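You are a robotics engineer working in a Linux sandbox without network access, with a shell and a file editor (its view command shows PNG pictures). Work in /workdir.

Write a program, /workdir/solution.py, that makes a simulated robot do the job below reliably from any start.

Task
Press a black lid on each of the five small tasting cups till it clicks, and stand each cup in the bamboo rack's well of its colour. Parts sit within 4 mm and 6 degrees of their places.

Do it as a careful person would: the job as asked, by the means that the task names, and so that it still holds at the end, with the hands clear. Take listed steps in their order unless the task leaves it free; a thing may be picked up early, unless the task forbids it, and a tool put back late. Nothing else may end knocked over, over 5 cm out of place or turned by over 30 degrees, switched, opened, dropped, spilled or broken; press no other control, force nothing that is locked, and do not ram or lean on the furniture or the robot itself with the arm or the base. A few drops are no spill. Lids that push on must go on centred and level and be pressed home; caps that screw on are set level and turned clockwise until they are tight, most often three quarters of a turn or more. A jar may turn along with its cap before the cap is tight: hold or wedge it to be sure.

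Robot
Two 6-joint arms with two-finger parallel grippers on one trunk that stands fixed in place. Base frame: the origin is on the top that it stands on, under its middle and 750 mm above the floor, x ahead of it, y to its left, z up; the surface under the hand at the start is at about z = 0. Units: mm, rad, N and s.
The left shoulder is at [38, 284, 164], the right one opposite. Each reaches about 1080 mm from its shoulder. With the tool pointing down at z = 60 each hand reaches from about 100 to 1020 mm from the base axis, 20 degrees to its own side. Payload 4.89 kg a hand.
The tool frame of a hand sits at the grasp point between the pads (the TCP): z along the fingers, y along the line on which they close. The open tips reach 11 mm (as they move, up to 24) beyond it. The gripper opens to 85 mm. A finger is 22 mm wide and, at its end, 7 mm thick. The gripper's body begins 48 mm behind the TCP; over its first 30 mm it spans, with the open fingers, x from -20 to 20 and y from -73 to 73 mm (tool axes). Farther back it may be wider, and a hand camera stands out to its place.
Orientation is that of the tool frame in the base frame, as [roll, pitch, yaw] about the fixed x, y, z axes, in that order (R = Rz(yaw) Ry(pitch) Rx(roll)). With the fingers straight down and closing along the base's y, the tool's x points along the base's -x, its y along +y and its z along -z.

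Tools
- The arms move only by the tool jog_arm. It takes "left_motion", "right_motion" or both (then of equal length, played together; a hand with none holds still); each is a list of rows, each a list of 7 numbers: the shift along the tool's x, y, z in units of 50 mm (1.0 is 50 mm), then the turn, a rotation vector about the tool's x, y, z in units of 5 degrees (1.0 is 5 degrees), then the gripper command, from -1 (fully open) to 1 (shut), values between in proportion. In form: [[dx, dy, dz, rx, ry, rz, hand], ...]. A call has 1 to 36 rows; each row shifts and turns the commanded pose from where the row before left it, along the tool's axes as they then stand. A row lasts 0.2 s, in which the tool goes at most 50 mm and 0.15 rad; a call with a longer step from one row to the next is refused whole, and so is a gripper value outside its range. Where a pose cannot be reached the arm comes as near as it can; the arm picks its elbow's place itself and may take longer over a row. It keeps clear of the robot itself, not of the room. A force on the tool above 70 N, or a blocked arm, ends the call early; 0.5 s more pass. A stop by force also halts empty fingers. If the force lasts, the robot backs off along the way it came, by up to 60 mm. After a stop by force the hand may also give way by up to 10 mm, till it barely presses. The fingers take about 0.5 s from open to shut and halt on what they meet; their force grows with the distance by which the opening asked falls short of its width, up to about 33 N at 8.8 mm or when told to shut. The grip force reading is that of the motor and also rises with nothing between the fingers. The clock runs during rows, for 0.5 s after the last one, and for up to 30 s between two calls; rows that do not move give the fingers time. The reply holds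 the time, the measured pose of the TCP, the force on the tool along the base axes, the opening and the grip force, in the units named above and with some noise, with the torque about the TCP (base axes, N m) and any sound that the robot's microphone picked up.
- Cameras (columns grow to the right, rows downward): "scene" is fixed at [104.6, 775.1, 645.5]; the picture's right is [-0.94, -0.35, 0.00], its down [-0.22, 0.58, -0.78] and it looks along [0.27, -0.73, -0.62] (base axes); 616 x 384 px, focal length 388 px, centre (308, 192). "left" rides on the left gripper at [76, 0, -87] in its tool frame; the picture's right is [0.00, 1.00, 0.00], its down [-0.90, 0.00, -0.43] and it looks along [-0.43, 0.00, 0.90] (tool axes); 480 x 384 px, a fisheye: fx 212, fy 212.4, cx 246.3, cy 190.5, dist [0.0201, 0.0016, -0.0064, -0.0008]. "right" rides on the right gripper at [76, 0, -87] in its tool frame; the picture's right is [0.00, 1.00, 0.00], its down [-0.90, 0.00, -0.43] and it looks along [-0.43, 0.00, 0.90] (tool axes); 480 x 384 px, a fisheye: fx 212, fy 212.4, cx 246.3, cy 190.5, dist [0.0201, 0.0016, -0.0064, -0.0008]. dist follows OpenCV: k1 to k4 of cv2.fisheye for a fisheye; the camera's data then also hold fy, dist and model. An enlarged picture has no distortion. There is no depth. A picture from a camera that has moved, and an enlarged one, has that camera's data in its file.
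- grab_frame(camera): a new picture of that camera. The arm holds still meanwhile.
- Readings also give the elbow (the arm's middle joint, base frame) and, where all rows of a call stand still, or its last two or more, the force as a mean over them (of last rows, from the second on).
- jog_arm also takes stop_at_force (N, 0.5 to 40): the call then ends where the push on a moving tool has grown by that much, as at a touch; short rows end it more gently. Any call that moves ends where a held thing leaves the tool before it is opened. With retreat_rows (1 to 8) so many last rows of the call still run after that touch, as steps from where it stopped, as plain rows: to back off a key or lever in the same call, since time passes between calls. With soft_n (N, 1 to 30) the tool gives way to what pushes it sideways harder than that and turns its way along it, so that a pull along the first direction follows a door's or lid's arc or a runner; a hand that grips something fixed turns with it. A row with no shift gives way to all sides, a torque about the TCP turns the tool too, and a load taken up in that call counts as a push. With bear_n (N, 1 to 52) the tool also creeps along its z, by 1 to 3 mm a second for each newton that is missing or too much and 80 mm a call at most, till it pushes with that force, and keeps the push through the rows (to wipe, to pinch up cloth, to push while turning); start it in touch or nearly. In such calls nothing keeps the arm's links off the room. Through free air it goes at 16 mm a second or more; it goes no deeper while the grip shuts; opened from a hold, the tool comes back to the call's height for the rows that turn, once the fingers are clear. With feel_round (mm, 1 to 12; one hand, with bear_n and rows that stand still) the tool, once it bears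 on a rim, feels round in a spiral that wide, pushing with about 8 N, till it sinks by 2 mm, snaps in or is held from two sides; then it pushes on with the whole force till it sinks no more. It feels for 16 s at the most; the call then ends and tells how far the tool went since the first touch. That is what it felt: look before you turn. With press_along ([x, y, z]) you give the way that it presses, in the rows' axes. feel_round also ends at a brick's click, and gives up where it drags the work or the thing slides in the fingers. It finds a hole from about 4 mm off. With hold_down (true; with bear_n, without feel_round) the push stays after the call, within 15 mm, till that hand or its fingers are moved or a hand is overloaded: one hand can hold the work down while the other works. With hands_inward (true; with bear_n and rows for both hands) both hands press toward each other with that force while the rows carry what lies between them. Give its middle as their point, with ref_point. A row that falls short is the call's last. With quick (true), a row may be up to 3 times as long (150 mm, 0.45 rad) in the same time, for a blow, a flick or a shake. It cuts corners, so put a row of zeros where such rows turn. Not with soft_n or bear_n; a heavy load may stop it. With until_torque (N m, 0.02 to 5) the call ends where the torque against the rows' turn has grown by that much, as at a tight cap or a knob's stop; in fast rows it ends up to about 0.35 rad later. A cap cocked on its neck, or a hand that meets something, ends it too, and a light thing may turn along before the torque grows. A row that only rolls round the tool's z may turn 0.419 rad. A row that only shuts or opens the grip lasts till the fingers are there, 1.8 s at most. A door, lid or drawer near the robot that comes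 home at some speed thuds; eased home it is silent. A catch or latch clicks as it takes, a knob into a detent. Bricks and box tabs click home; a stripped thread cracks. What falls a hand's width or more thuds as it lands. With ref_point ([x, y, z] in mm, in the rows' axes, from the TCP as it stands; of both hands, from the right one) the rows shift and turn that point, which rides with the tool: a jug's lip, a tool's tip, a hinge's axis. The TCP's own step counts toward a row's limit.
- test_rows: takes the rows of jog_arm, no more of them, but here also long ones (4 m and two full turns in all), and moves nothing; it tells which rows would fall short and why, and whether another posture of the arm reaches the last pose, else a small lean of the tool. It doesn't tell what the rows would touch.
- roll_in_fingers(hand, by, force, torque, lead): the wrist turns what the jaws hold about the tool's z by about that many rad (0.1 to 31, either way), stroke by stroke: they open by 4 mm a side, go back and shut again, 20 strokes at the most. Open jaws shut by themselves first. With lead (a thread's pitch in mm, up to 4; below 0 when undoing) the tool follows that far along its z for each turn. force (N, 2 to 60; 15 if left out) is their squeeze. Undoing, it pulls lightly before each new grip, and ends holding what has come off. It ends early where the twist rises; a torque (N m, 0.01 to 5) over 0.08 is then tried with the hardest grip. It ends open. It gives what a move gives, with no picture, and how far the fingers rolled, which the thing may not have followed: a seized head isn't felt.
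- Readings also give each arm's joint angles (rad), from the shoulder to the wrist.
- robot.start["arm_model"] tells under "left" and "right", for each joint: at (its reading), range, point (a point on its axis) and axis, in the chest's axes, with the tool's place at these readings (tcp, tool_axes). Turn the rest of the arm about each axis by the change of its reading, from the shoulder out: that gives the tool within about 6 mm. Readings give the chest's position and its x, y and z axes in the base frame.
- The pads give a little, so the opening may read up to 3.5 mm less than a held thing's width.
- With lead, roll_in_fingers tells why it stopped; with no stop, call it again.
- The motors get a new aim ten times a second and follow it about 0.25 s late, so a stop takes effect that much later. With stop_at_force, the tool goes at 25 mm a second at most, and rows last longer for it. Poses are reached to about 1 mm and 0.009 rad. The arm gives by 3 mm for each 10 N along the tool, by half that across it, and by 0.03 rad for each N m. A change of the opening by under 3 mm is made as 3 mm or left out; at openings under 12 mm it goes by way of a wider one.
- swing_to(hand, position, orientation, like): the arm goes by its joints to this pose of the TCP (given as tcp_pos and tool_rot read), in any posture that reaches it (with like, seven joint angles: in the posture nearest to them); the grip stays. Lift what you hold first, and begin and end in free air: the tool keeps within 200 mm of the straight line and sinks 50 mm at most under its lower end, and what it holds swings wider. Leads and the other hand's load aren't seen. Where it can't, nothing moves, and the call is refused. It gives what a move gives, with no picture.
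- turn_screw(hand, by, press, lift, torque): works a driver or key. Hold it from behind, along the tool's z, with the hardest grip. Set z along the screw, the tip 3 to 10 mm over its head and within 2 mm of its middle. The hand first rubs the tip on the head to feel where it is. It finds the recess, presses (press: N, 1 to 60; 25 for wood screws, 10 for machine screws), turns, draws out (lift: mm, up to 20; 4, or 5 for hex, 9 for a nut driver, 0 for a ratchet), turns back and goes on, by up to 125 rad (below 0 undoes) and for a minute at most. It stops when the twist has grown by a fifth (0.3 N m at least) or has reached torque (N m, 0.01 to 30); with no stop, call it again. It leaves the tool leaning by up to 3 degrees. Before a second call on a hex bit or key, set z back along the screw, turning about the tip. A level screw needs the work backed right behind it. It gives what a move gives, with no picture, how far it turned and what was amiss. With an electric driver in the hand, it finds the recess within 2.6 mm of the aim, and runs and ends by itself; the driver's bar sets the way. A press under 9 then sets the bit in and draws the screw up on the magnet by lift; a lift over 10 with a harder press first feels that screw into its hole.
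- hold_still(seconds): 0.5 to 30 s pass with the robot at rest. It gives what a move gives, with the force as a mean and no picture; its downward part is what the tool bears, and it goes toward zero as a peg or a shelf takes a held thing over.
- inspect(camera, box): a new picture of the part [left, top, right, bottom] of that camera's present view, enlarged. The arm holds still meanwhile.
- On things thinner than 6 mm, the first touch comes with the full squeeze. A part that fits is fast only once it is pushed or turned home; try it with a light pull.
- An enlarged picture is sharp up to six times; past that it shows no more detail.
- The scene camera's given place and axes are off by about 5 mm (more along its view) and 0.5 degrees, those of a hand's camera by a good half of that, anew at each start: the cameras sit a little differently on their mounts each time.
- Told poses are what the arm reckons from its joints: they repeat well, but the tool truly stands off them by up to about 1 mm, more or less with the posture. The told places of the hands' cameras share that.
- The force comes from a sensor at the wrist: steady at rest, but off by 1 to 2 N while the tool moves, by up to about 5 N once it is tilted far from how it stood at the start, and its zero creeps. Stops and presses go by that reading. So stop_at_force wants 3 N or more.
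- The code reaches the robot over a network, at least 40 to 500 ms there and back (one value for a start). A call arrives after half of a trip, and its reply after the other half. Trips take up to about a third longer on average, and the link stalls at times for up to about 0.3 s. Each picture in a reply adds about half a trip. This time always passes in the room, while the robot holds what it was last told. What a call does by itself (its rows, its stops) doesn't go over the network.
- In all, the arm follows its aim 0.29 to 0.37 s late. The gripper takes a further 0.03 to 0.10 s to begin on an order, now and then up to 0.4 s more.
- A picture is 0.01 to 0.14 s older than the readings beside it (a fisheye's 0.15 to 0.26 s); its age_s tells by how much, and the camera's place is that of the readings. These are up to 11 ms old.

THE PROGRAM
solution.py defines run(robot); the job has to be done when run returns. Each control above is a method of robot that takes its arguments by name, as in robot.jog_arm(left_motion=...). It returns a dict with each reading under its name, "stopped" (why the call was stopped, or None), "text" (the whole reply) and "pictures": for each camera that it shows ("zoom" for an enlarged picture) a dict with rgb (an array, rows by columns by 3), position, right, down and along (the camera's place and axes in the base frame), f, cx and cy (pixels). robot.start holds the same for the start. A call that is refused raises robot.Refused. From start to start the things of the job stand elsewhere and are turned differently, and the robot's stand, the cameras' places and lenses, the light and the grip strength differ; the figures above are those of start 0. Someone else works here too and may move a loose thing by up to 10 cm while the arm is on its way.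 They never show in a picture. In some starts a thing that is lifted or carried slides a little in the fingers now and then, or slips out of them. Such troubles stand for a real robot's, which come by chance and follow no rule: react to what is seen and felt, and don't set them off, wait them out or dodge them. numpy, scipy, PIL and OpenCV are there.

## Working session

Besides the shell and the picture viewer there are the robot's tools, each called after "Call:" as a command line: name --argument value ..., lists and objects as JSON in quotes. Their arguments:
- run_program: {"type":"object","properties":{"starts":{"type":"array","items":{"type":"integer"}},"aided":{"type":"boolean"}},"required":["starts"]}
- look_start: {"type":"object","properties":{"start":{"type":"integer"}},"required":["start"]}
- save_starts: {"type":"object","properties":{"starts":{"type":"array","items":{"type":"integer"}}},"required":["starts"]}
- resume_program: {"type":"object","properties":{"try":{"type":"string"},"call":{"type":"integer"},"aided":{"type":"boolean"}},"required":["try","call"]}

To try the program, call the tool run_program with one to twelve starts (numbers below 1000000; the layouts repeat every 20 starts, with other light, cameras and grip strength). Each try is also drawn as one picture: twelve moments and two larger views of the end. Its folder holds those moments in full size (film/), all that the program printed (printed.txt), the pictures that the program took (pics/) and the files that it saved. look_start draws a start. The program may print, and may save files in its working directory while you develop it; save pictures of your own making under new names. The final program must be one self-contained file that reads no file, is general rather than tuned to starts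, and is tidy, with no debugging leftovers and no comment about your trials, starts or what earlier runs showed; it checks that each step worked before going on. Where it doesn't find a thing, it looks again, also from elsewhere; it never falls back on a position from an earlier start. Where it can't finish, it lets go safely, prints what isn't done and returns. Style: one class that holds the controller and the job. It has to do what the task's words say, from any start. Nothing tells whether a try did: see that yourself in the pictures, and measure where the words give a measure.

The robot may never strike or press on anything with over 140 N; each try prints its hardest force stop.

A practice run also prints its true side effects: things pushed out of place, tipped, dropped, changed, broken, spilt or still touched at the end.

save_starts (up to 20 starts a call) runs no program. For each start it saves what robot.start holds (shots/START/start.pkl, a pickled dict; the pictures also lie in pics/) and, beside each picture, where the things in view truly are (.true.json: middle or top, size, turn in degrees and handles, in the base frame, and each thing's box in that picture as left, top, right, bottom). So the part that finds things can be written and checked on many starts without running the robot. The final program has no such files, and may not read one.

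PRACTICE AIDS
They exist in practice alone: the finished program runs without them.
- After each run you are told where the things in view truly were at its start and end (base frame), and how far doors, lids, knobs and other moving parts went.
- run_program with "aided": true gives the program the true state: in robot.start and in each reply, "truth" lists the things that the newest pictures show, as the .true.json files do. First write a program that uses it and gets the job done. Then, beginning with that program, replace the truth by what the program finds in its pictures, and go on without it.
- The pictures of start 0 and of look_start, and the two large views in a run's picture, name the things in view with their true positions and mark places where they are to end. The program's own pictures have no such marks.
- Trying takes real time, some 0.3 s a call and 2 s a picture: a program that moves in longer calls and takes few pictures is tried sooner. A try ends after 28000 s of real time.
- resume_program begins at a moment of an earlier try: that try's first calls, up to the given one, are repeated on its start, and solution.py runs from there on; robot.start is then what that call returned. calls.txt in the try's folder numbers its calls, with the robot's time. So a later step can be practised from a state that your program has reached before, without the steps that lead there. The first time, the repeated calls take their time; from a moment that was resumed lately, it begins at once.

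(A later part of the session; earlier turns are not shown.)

View /workdir/pics/m0.png

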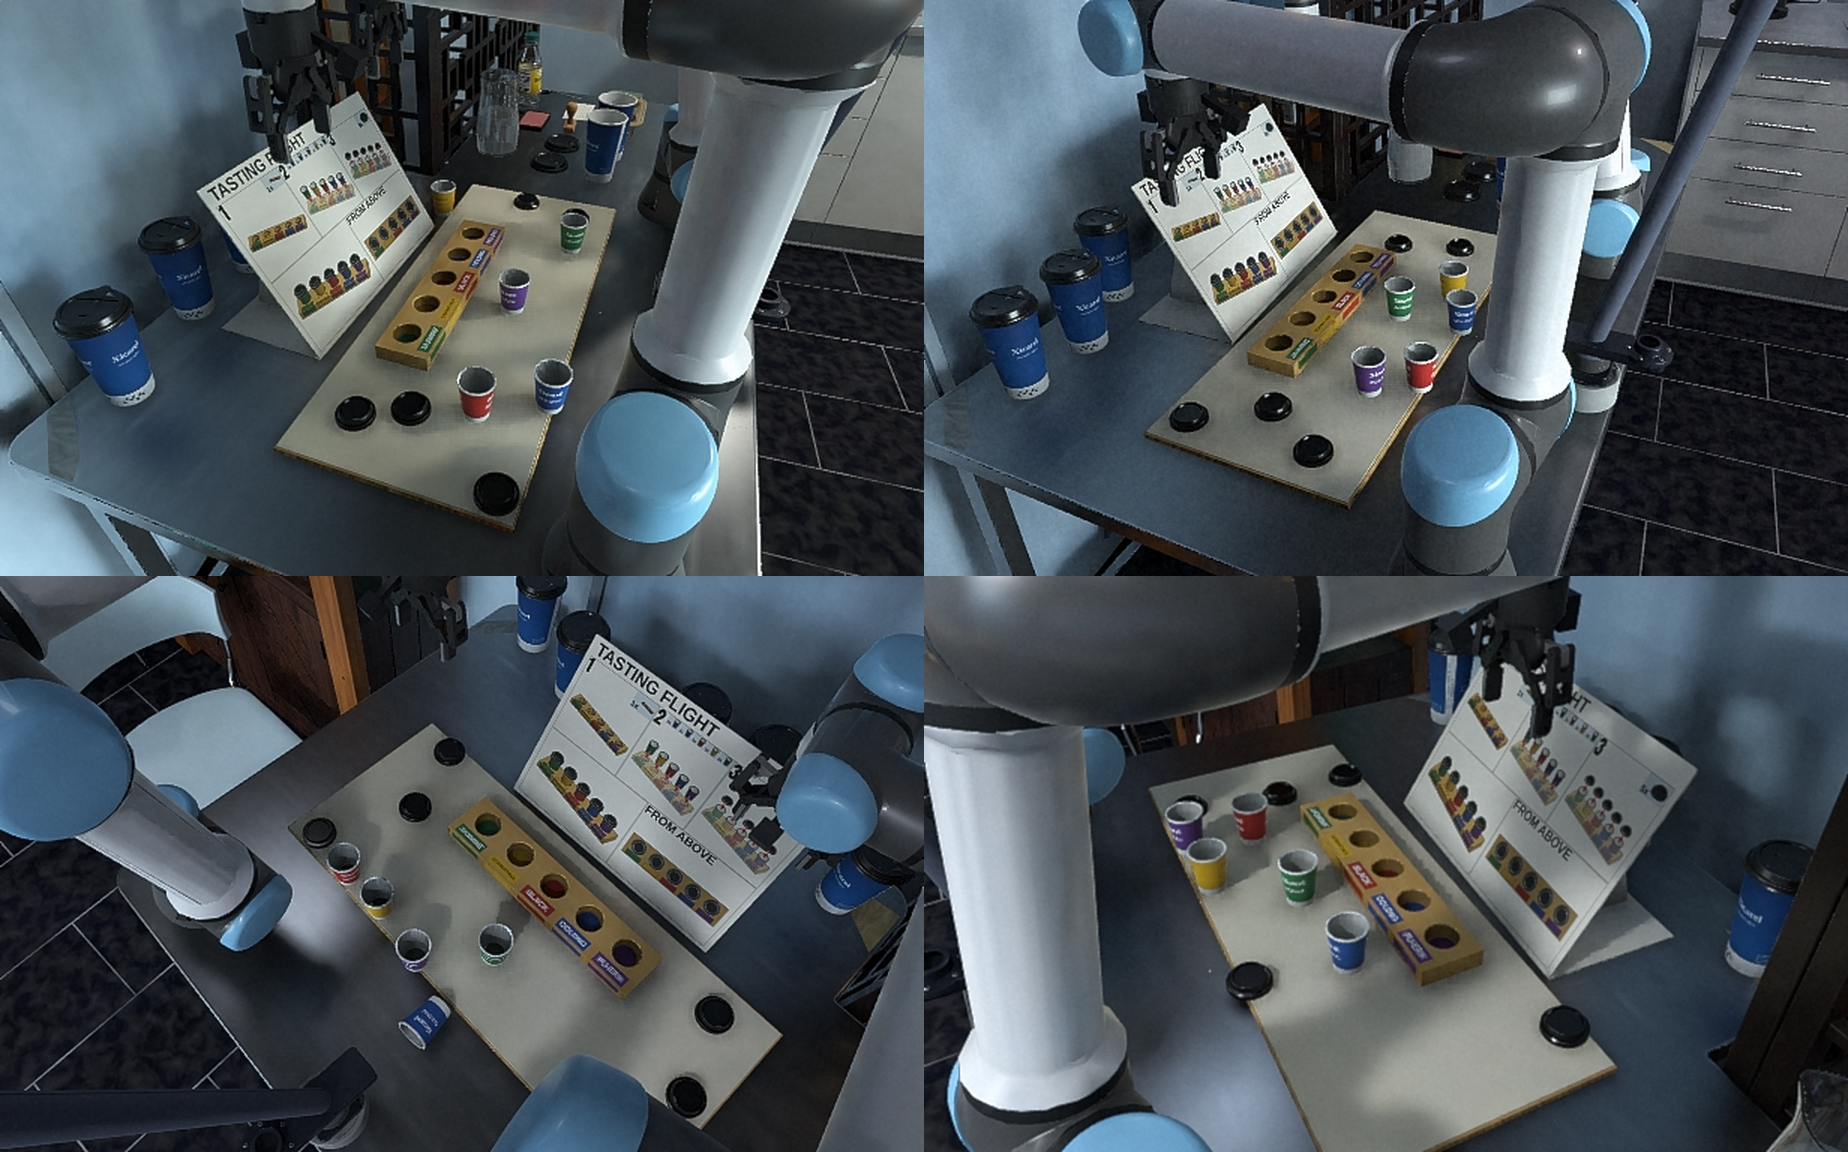

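View /workdir/pics/m4.png

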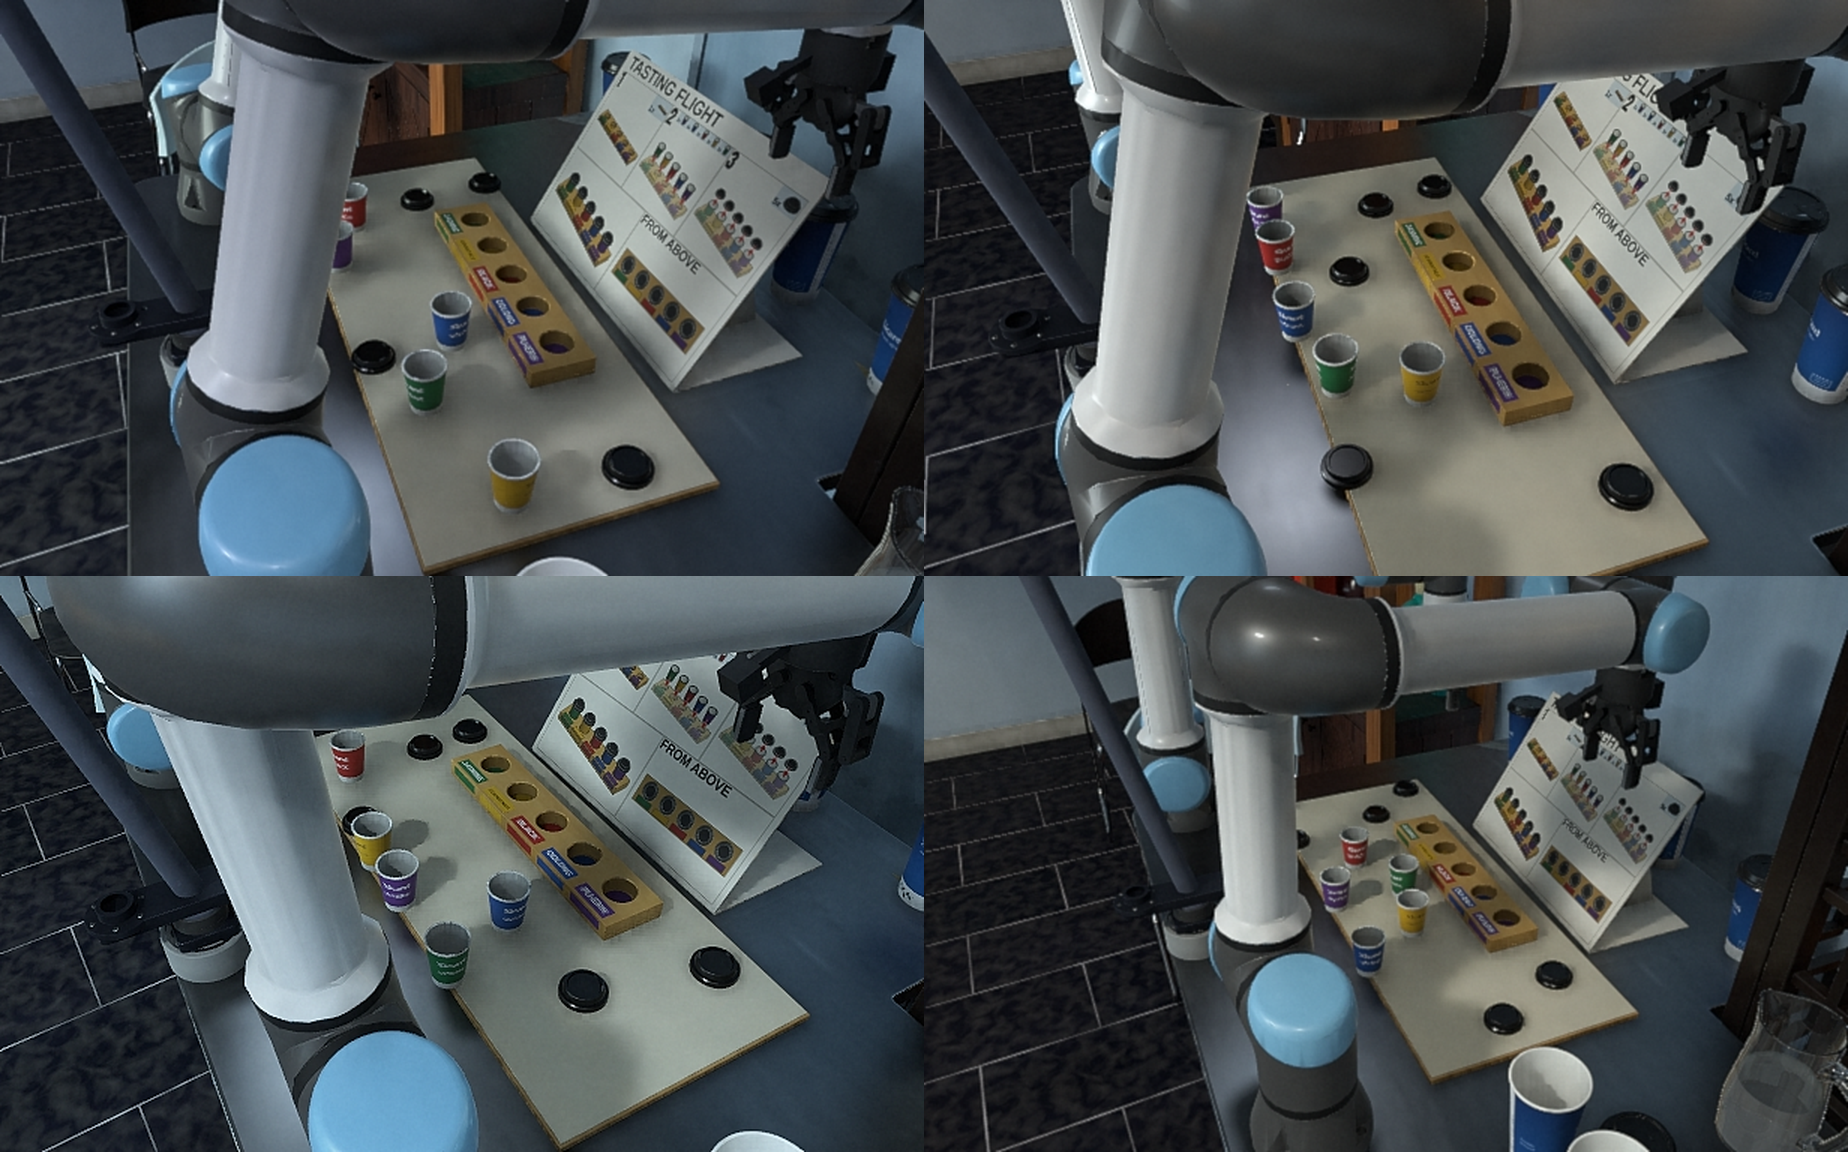

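View /workdir/pics/m8.png

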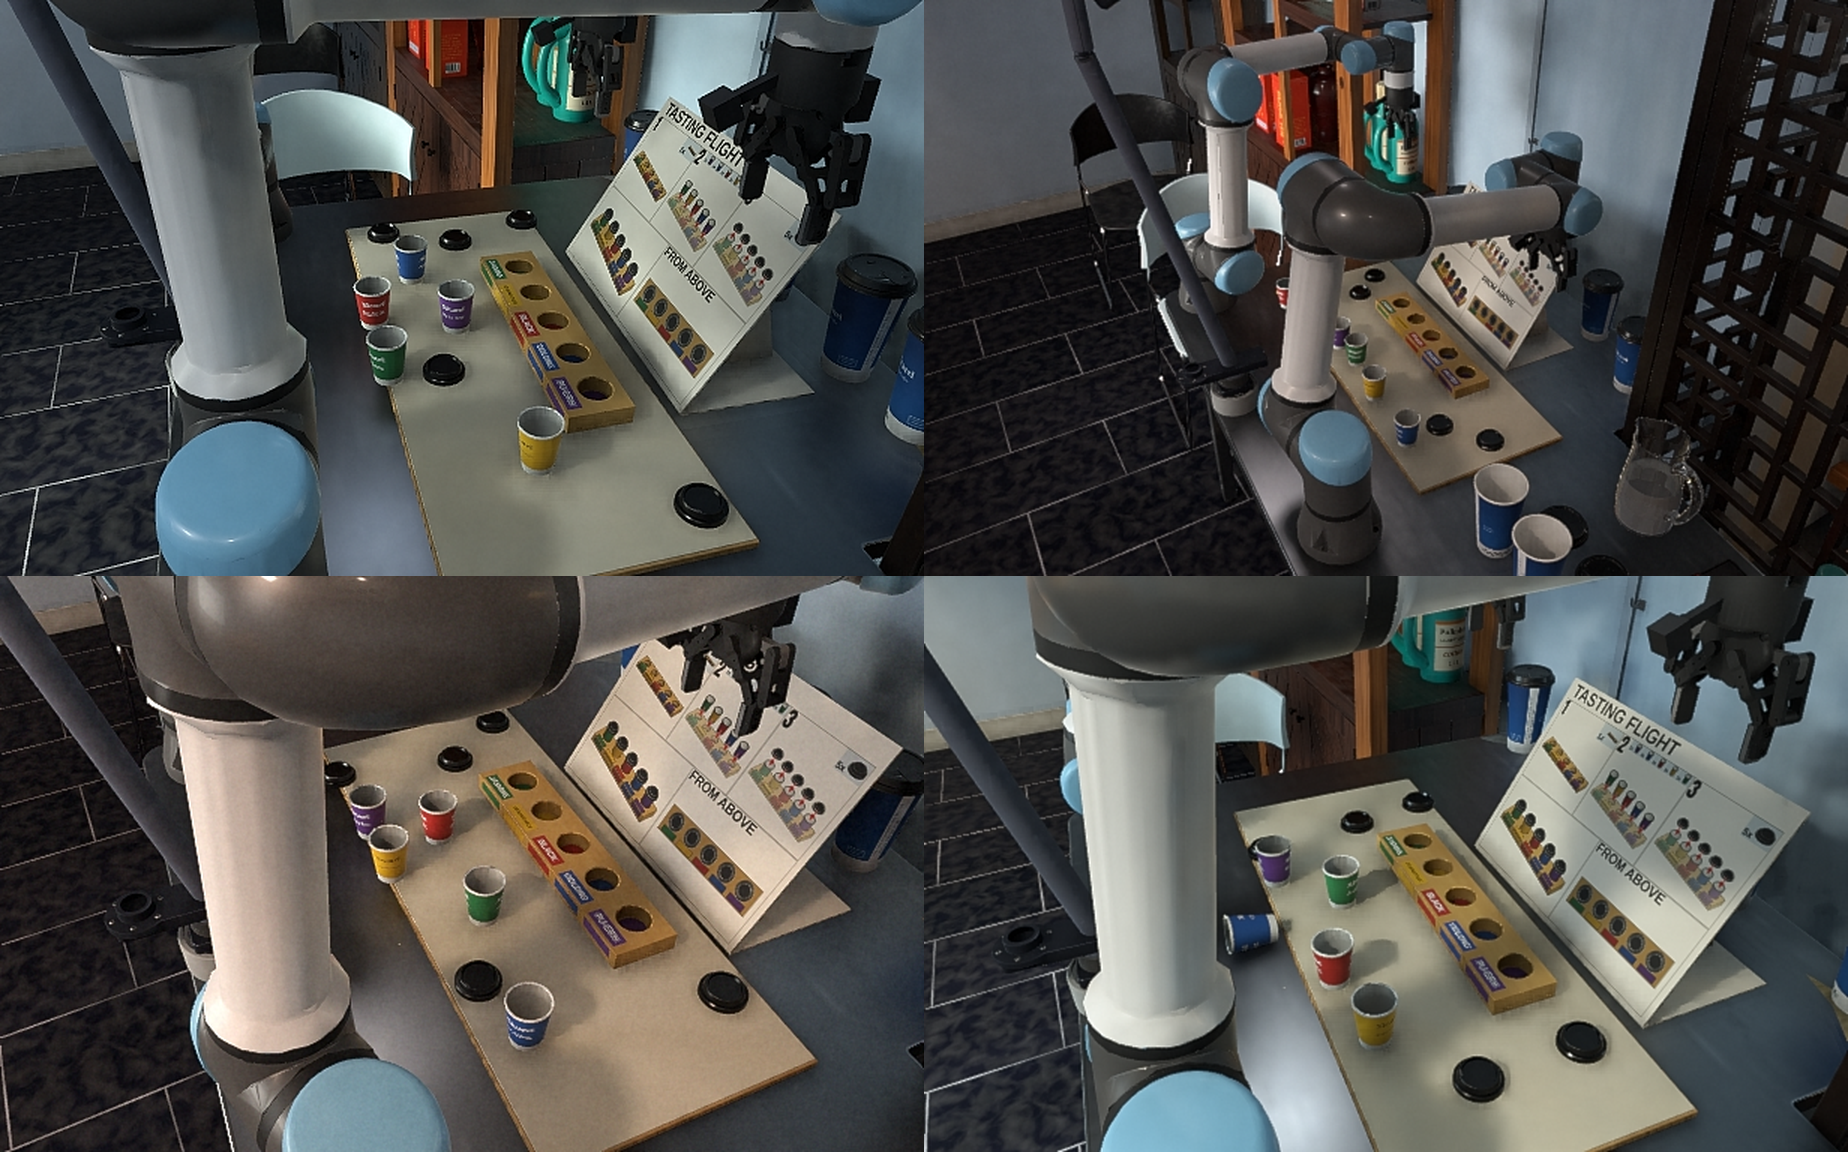

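View /workdir/pics/m12.png

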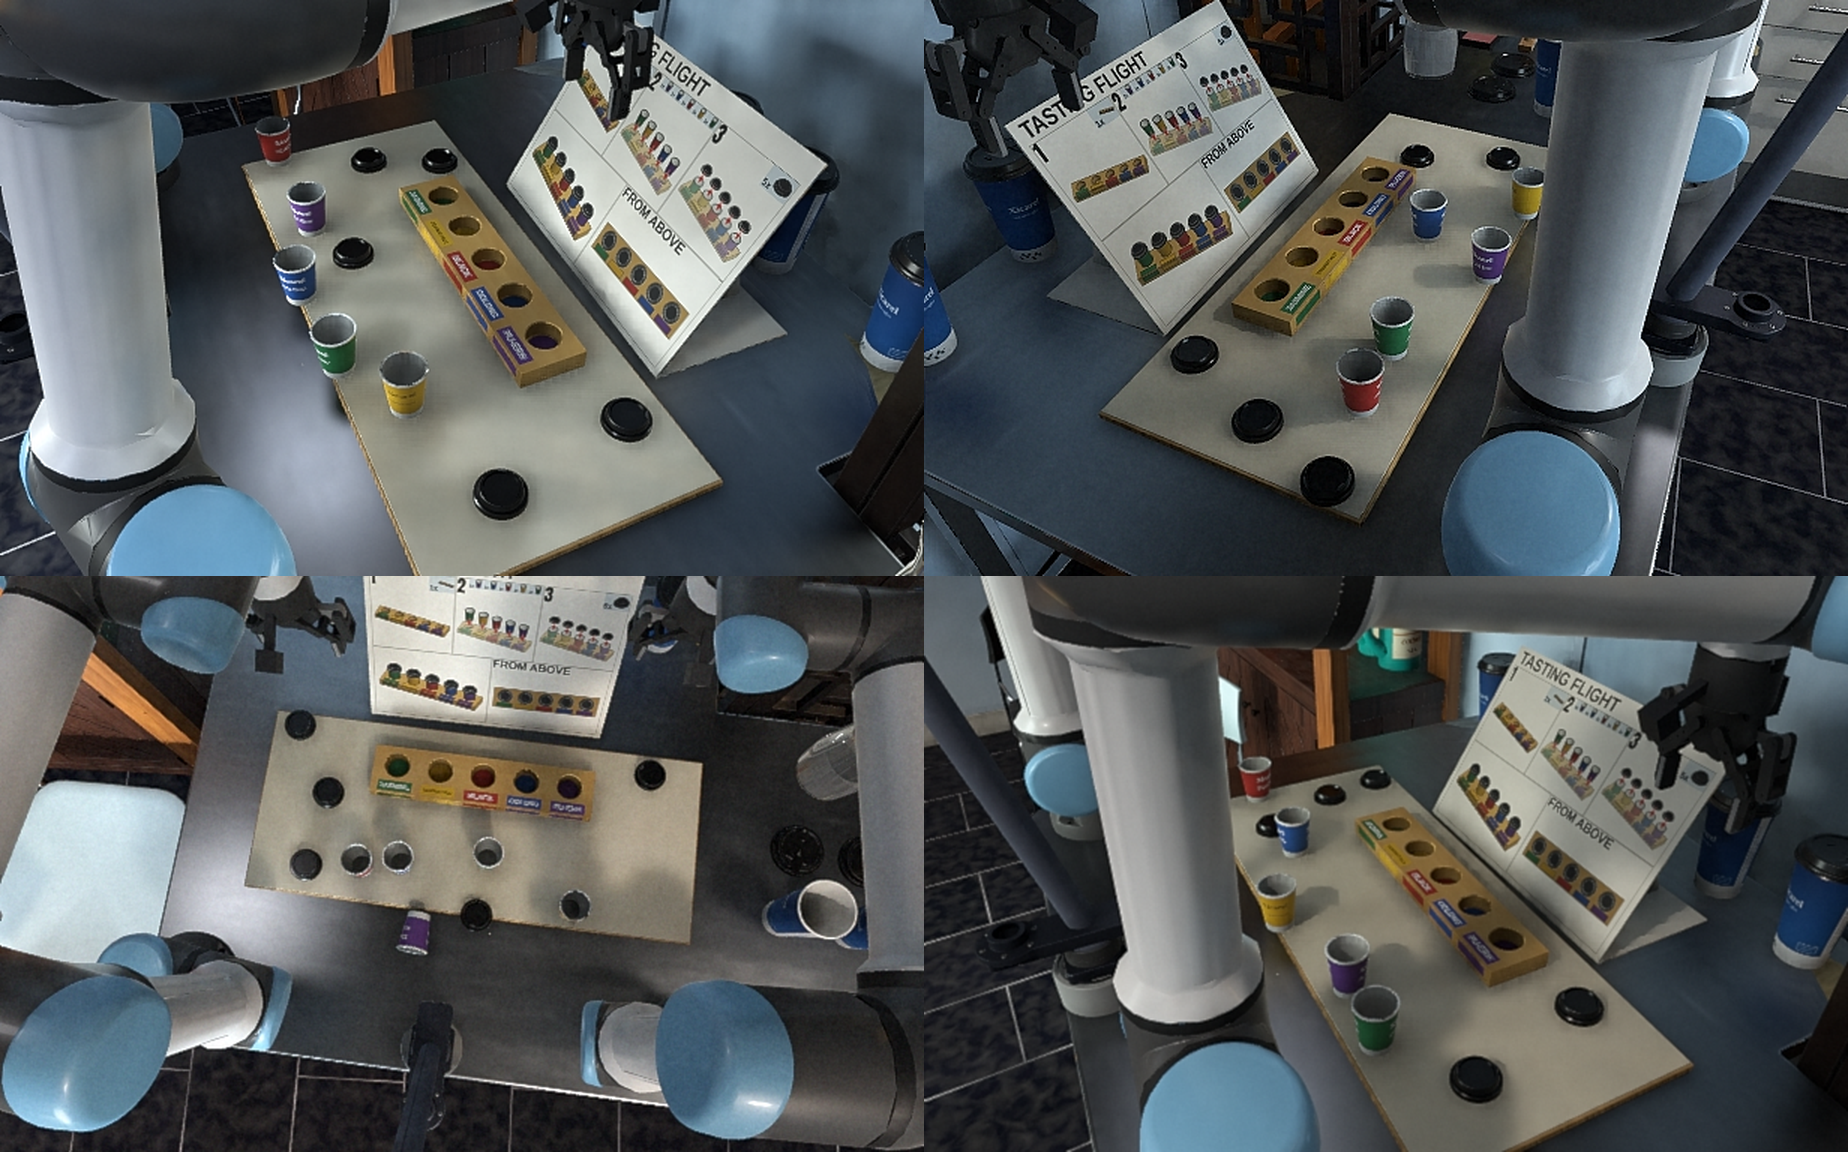

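View /workdir/pics/m16.png

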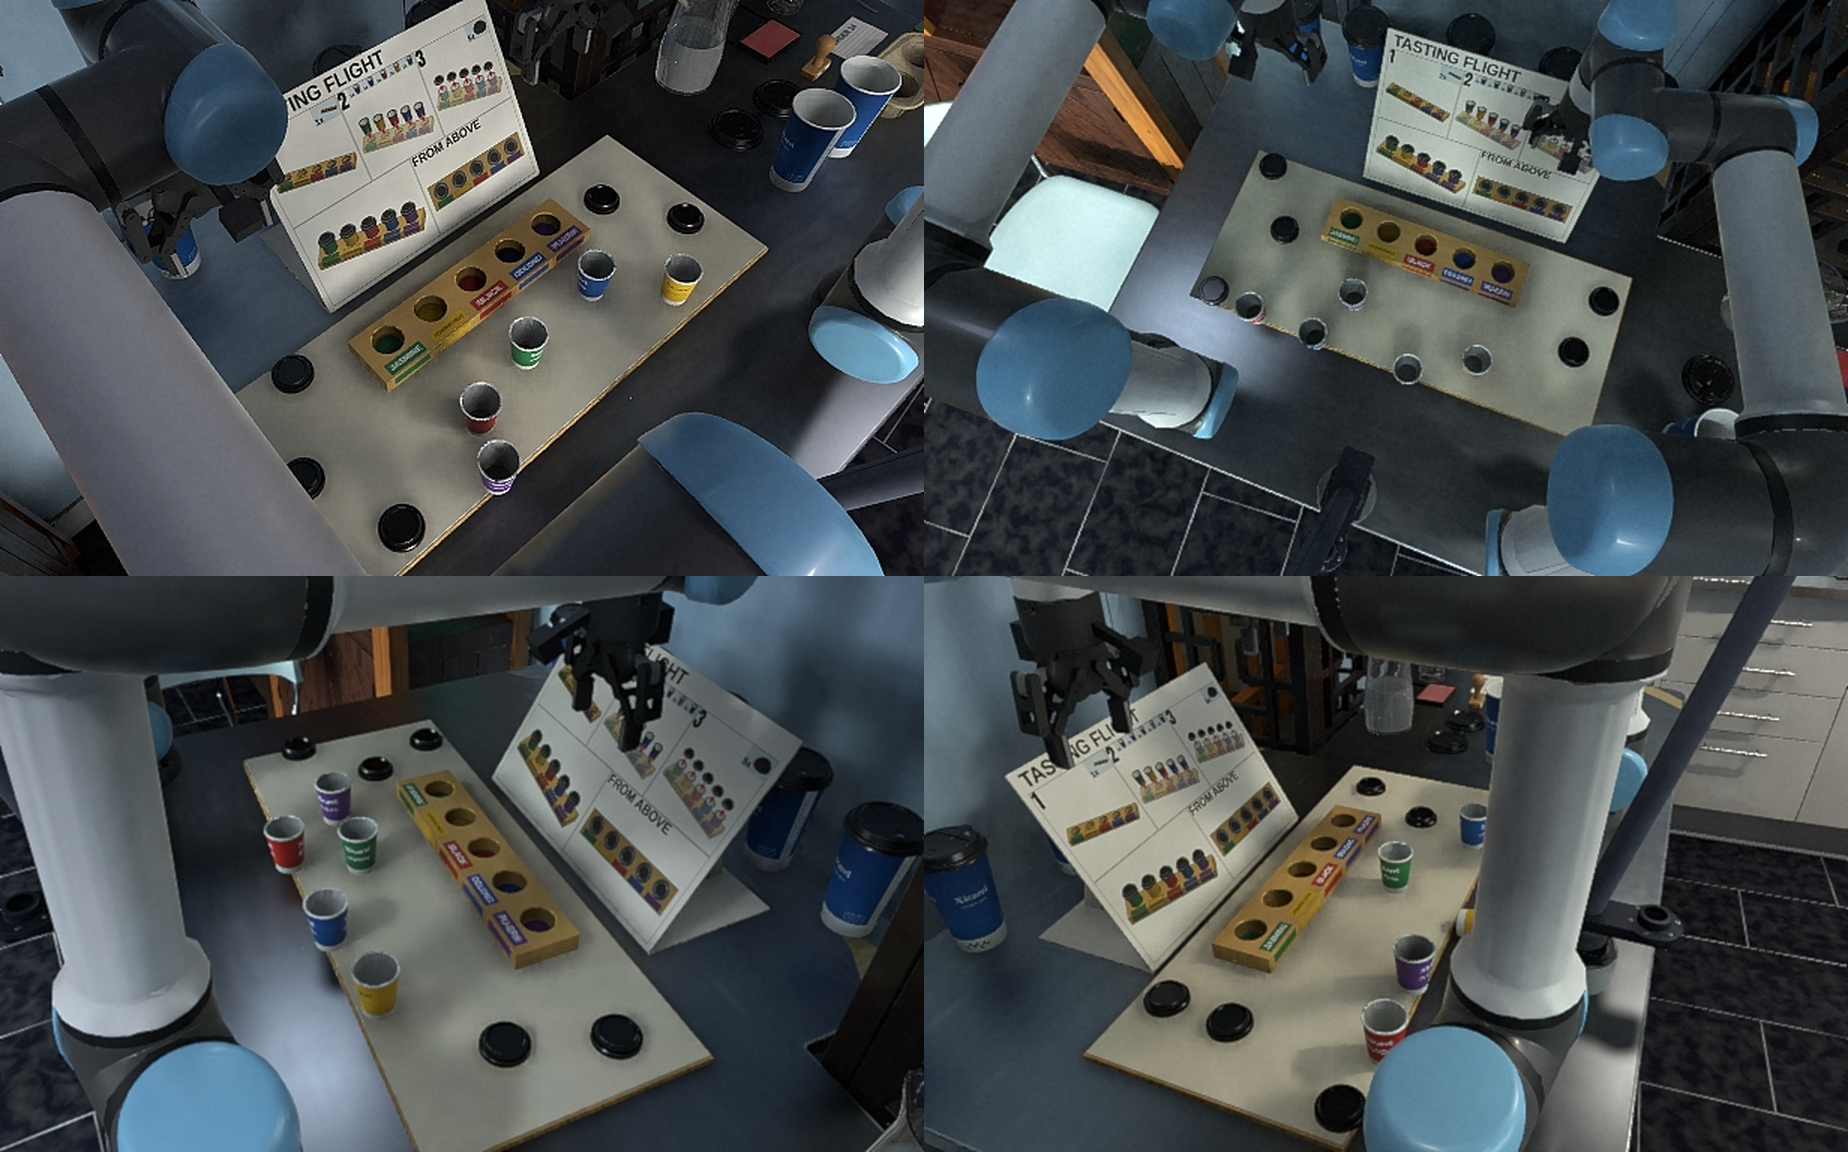

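```bash
cd /workdir; cat > solution.py <<'EOF'
import numpy as np, pickle
from scipy.spatial.transform import Rotation as Rot

def run(robot):
    st = robot.start
    print([k for k in dir(robot) if not k.startswith('_')])
    r = st
    def pose(h):
        return np.array(r[h+'_tcp_pos'],float), Rot.from_euler('xyz', r[h+'_tool_rot'])
    def move(h, p, R=None, g=-1):
        nonlocal r
        p0,R0 = pose(h)
        R = R or R0
        p=np.array(p,float)
        rv=(R0.inv()*R).as_rotvec()
        n=int(max(1,np.ceil(np.linalg.norm(p-p0)/40),np.ceil(np.linalg.norm(rv)/0.13)))
        rows=[];Rc=R0
        for i in range(n):
            rows.append(list(Rc.inv().apply((p-p0)/n)/50)+list(rv/n/np.radians(5))+[g])
            Rc=Rc*Rot.from_rotvec(rv/n)
        rows.append([0]*6+[g])
        r=robot.jog_arm(**{h+'_motion':[[float(x) for x in w] for w in rows]})
        print(r['text']); print(list(r.keys()), list(r.get('pictures',{}).keys()))
    for t in st['truth']: print(t)
    D=Rot.from_euler('xyz',[np.pi,0,np.pi])
    move('left',[400,150,330],D)
    move('left',[380,-26,250],D)
    q=robot.grab_frame(camera='left'); print(q['text'], q.keys())
    q=robot.inspect(camera='left',box=[100,150,380,330]); print(q['text']); print({k:v for k,v in q['pictures']['zoom'].items() if k!='rgb'}, q['pictures']['zoom']['rgb'].shape)
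    q=robot.inspect(camera='left',box=[140,60,340,200]); print({k:v for k,v in q['pictures']['zoom'].items() if k!='rgb'}, q['pictures']['zoom']['rgb'].shape)
    move('left',[408,244,120],D)
    q=robot.grab_frame(camera='left')
    q=robot.inspect(camera='left',box=[186,140,306,260]); print({k:v for k,v in q['pictures']['zoom'].items() if k!='rgb'}, q['pictures']['zoom']['rgb'].shape)
    move('left',[298,144,150],D)
    q=robot.grab_frame(camera='left')
    q=robot.inspect(camera='left',box=[186,140,306,260]); print({k:v for k,v in q['pictures']['zoom'].items() if k!='rgb'}, q['pictures']['zoom']['rgb'].shape)
    q=robot.inspect(camera='scene',box=[220,220,320,320]); print({k:v for k,v in q['pictures']['zoom'].items() if k!='rgb'}, q['pictures']['zoom']['rgb'].shape)
    q=robot.inspect(camera='scene',box=[130,60,290,240]); print({k:v for k,v in q['pictures']['zoom'].items() if k!='rgb'}, q['pictures']['zoom']['rgb'].shape)
EOF
```

```text
(no output)
```

Call:
run_program --starts '[1]' --aided true

```text
start 1: the program ran to its end; ended at 16 s after 13 calls; force stops 0; side effects: none; picture: runs/002_start1/film.png
truly, at the start (base frame, mm): green tasting cup middle [337.0, -60.0, 44.0], turned 131.0 degrees; yellow tasting cup middle [272.0, -148.0, 44.0], turned 27.0 degrees; red tasting cup middle [231.0, 103.0, 44.0], turned 30.0 degrees; blue tasting cup middle [226.0, -65.0, 44.0], turned 121.0 degrees; purple tasting cup middle [298.0, 144.0, 44.0], turned 162.0 degrees; small sip lid middle [408.0, 244.0, 20.0], turned -90.0 degrees; small sip lid middle [508.0, 314.0, 20.0], turned -65.0 degrees; small sip lid middle [321.0, -323.0, 20.0], turned -123.0 degrees; small sip lid middle [439.0, -287.0, 20.0], turned 124.0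 degrees; small sip lid middle [309.0, 300.0, 20.0], turned -21.0 degrees; tasting flight leaflet middle [671.0, -85.0, 133.0], turned -87.0 degrees; sip flap middle [791.0, 188.0, 162.0], turned to 0.0 degrees (shut 0.0, open 184.0); cup lid middle [789.0, 215.0, 153.0], turned 4.0 degrees; sip flap middle [798.0, 318.0, 162.0], turned to 0.0 degrees (shut 0.0, open 184.0); cup lid middle [794.0, 345.0, 153.0], turned 7.0 degrees; bamboo tasting rack middle [458.0, -26.0, 25.0], turned -90.0 degrees
truly, at the end (base frame, mm): green tasting cup middle [337.0, -60.0, 44.0], turned 131.0 degrees; yellow tasting cup middle [272.0, -148.0, 44.0], turned 27.0 degrees; red tasting cup middle [231.0, 103.0, 44.0], turned 30.0 degrees; blue tasting cup middle [226.0, -65.0, 44.0], turned 121.0 degrees; purple tasting cup middle [298.0, 144.0, 44.0], turned 162.0 degrees; small sip lid middle [408.0, 244.0, 20.0], turned -90.0 degrees; small sip lid middle [508.0, 314.0, 20.0], turned -65.0 degrees; small sip lid middle [321.0, -323.0, 20.0], turned -123.0 degrees; small sip lid middle [439.0, -287.0, 20.0], turned 124.0 degrees; small sip lid middle [309.0, 300.0, 20.0], turned -21.0 degrees; cream work board middle [388.0, -26.0, 6.0], turned -90.0 degrees; tasting flight leaflet middle [671.0, -85.0, 133.0], turned -87.0 degrees; bamboo tasting rack middle [458.0, -26.0, 25.0], turned -90.0 degrees; sip flap middle [853.0, 45.0, 162.0], turned to 0.0 degrees (shut 0.0, open 184.0); cup lid middle [854.0, 72.0, 153.0], turned -1.0 degrees; paper cup middle [854.0, 72.0, 75.0], turned -1.0 degrees
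truly, parts that move: sip flap turns from 0 (shut) to 184 (open) degrees: 0 at the start, 0 to 0 on the way, 0 at the end; sip flap turns from 0 (shut) to 184 (open) degrees: 0 at the start, 0 to 0 on the way, 0 at the end; sip flap turns from 0 (shut) to 184 (open) degrees: 0 at the start, 0 to 0 on the way, 0 at the end; sip flap turns from 0 (shut) to 184 (open) degrees: 0 at the start, 0 to 0 on the way, 0 at the end
ft_finger_force', 'left_joint angles', 'left_elbow', 'right_tcp_pos', 'right_tool_rot', 'right_contact_force', 'right_ft_torque', 'right_opening', 'right_finger_force', 'right_joint angles', 'right_elbow', "left joints allow a turn about the tool's z of", 'chest position', 'chest axes', 'truth', 'pictures'] []
{'position': array([331.8, 243.1, 206.7]), 'right': array([-6.e-03,  1.e+00,  9.e-04]), 'down': array([0.9028, 0.0051, 0.43  ]), 'along': array([ 0.4301,  0.0034, -0.9028]), 'f': 797.6, 'cx': 241.1, 'cy': 200.2, 'age_s': 0.237} (480, 480, 3)
time: 12.6
left_tcp_pos: [297.0, 144.6, 150.3]
left_tool_rot: [3.14, -0.002, 3.141]
left_contact_force: [0.3, 0.0, 0.0]
left_ft_torque: [0.01, 0.05, -0.01]
left_opening: 85.2
left_finger_force: 0.1
left_joint angles: [0.483, -0.258, 0.0, 2.313, 2.053, 1.571, 0.483]
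left_elbow: [-39.1, 463.9, 575.0]
right_tcp_pos: [606.5, -226.1, 292.9]
right_tool_rot: [3.142, 0.0, -3.142]
right_contact_force: [-0.2, 0.1, 0.1]
right_ft_torque: [-0.02, -0.03, 0.0]
right_opening: 85.2
right_finger_force: 0.1
right_joint angles: [0.108, 0.178, 0.0, 1.515, 1.691, 1.571, 0.108]
right_elbow: [134.0, -405.1, 582.1]
left joints allow a turn about the tool's z of: [3.491, -2.443]
chest position: [-0.2, 0.1, 164.0]
chest axes: [[1.0, 0.0, 0.0], [0.0, 1.0, 0.0], [0.0, 0.0, 1.0]]
['stopped', 'text', 'time', 'left_tcp_pos', 'left_tool_rot', 'left_contact_force', 'left_ft_torque', 'left_opening', 'left_finger_force', 'left_joint angles', 'left_elbow', 'right_tcp_pos', 'right_tool_rot', 'right_contact_force', 'right_ft_torque', 'right_opening', 'right_finger_force', 'right_joint angles', 'right_elbow', "left joints allow a turn about the tool's z of", 'chest position', 'chest axes', 'truth', 'pictures'] []
{'position': array([221.8, 144.6, 236.4]), 'right': array([1.4e-03, 1.0e+00, 1.0e-04]), 'down': array([ 0.9028, -0.0014,  0.4299]), 'along': array([ 4.299e-01, -6.000e-04, -9.028e-01]), 'f': 797.6, 'cx': 241.1, 'cy': 200.2, 'age_s': 0.223} (480, 480, 3)
{'position': array([-119.9,  989.1,  791.3]), 'right': array([-0.9073, -0.4204,  0.    ]), 'down': array([-0.2253,  0.4862, -0.8443]), 'along': array([ 0.355 , -0.7661, -0.5358]), 'f': 2025.7, 'cx': 453.9, 'cy': -107.5, 'age_s': 0.046} (384, 616, 3)
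{'position': array([-119.9,  989.1,  791.3]), 'right': array([-0.9073, -0.4204,  0.    ]), 'down': array([-0.2253,  0.4862, -0.8443]), 'along': array([ 0.355 , -0.7661, -0.5358]), 'f': 1125.4, 'cx': 517.1, 'cy': 281.6, 'age_s': 0.038} (384, 616, 3)
```

```bash
cd /workdir; ls runs/002_start1 runs/002_start1/pics; cat runs/002_start1/calls.txt; head -c 600 runs/002_start1/printed.txt; grep -n -i -E "well|place|goal" runs/002_start1/printed.txt | head; python3 -c "
from PIL import Image
import glob
fs=sorted(glob.glob('runs/002_start1/pics/*.png'))
print(fs)
fs=[f for f in fs if not f.split('/')[-1].startswith('000')]
im=Image.new('RGB',(616*3,480*3))
for j,f in enumerate(fs[:9]):
    im.paste(Image.open(f),((j%3)*616,(j//3)*480))
im.save('pics/a.png')
"
```

```text
runs/002_start1:
calls.txt
film
film.png
pics
printed.txt
solution.py

runs/002_start1/pics:
000_left.json
000_left.png
000_right.json
000_right.png
000_scene.json
000_scene.png
003_left.json
003_left.png
004_zoom.json
004_zoom.png
006_zoom.json
006_zoom.png
008_left.json
008_left.png
009_zoom.json
009_zoom.png
012_left.json
012_left.png
013_zoom.json
013_zoom.png
014_zoom.json
014_zoom.png
015_zoom.json
015_zoom.png
1 1.9 s jog_arm
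2 4.2 s jog_arm
3 4.7 s grab_frame
4 5.3 s inspect
5 6.0 s inspect
6 9.2 s jog_arm
7 9.6 s grab_frame
8 10.3 s inspect
9 12.6 s jog_arm
10 13.1 s grab_frame
11 13.8 s inspect
12 14.4 s inspect
13 15.1 s inspect
['Refused', 'start']
{'name': 'green tasting cup', 'centre': [337.0, -60.0, 44.0], 'size': [52.0, 52.0, 64.0], 'yaw': 131.0, 'tilt': 0, 'foot_top_z': [12.0, 76.0]}
{'name': 'yellow tasting cup', 'centre': [272.0, -148.0, 44.0], 'size': [52.0, 52.0, 64.0], 'yaw': 27.0, 'tilt': 0, 'foot_top_z': [12.0, 76.0]}
{'name': 'red tasting cup', 'centre': [231.0, 103.0, 44.0], 'size': [52.0, 52.0, 64.0], 'yaw': 30.0, 'tilt': 0, 'foot_top_z': [12.0, 76.0]}
{'name': 'blue tasting cup', 'centre': [226.0, -65.0, 44.0], 'size': [52.0, 52.0, 64.0], 'yaw': 121.0, 'tilt': 0, 'foot_top_z': [12.0, 76.0]}
{'name': '['runs/002_start1/pics/000_left.png', 'runs/002_start1/pics/000_right.png', 'runs/002_start1/pics/000_scene.png', 'runs/002_start1/pics/003_left.png', 'runs/002_start1/pics/004_zoom.png', 'runs/002_start1/pics/006_zoom.png', 'runs/002_start1/pics/008_left.png', 'runs/002_start1/pics/009_zoom.png', 'runs/002_start1/pics/012_left.png', 'runs/002_start1/pics/013_zoom.png', 'runs/002_start1/pics/014_zoom.png', 'runs/002_start1/pics/015_zoom.png']
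```

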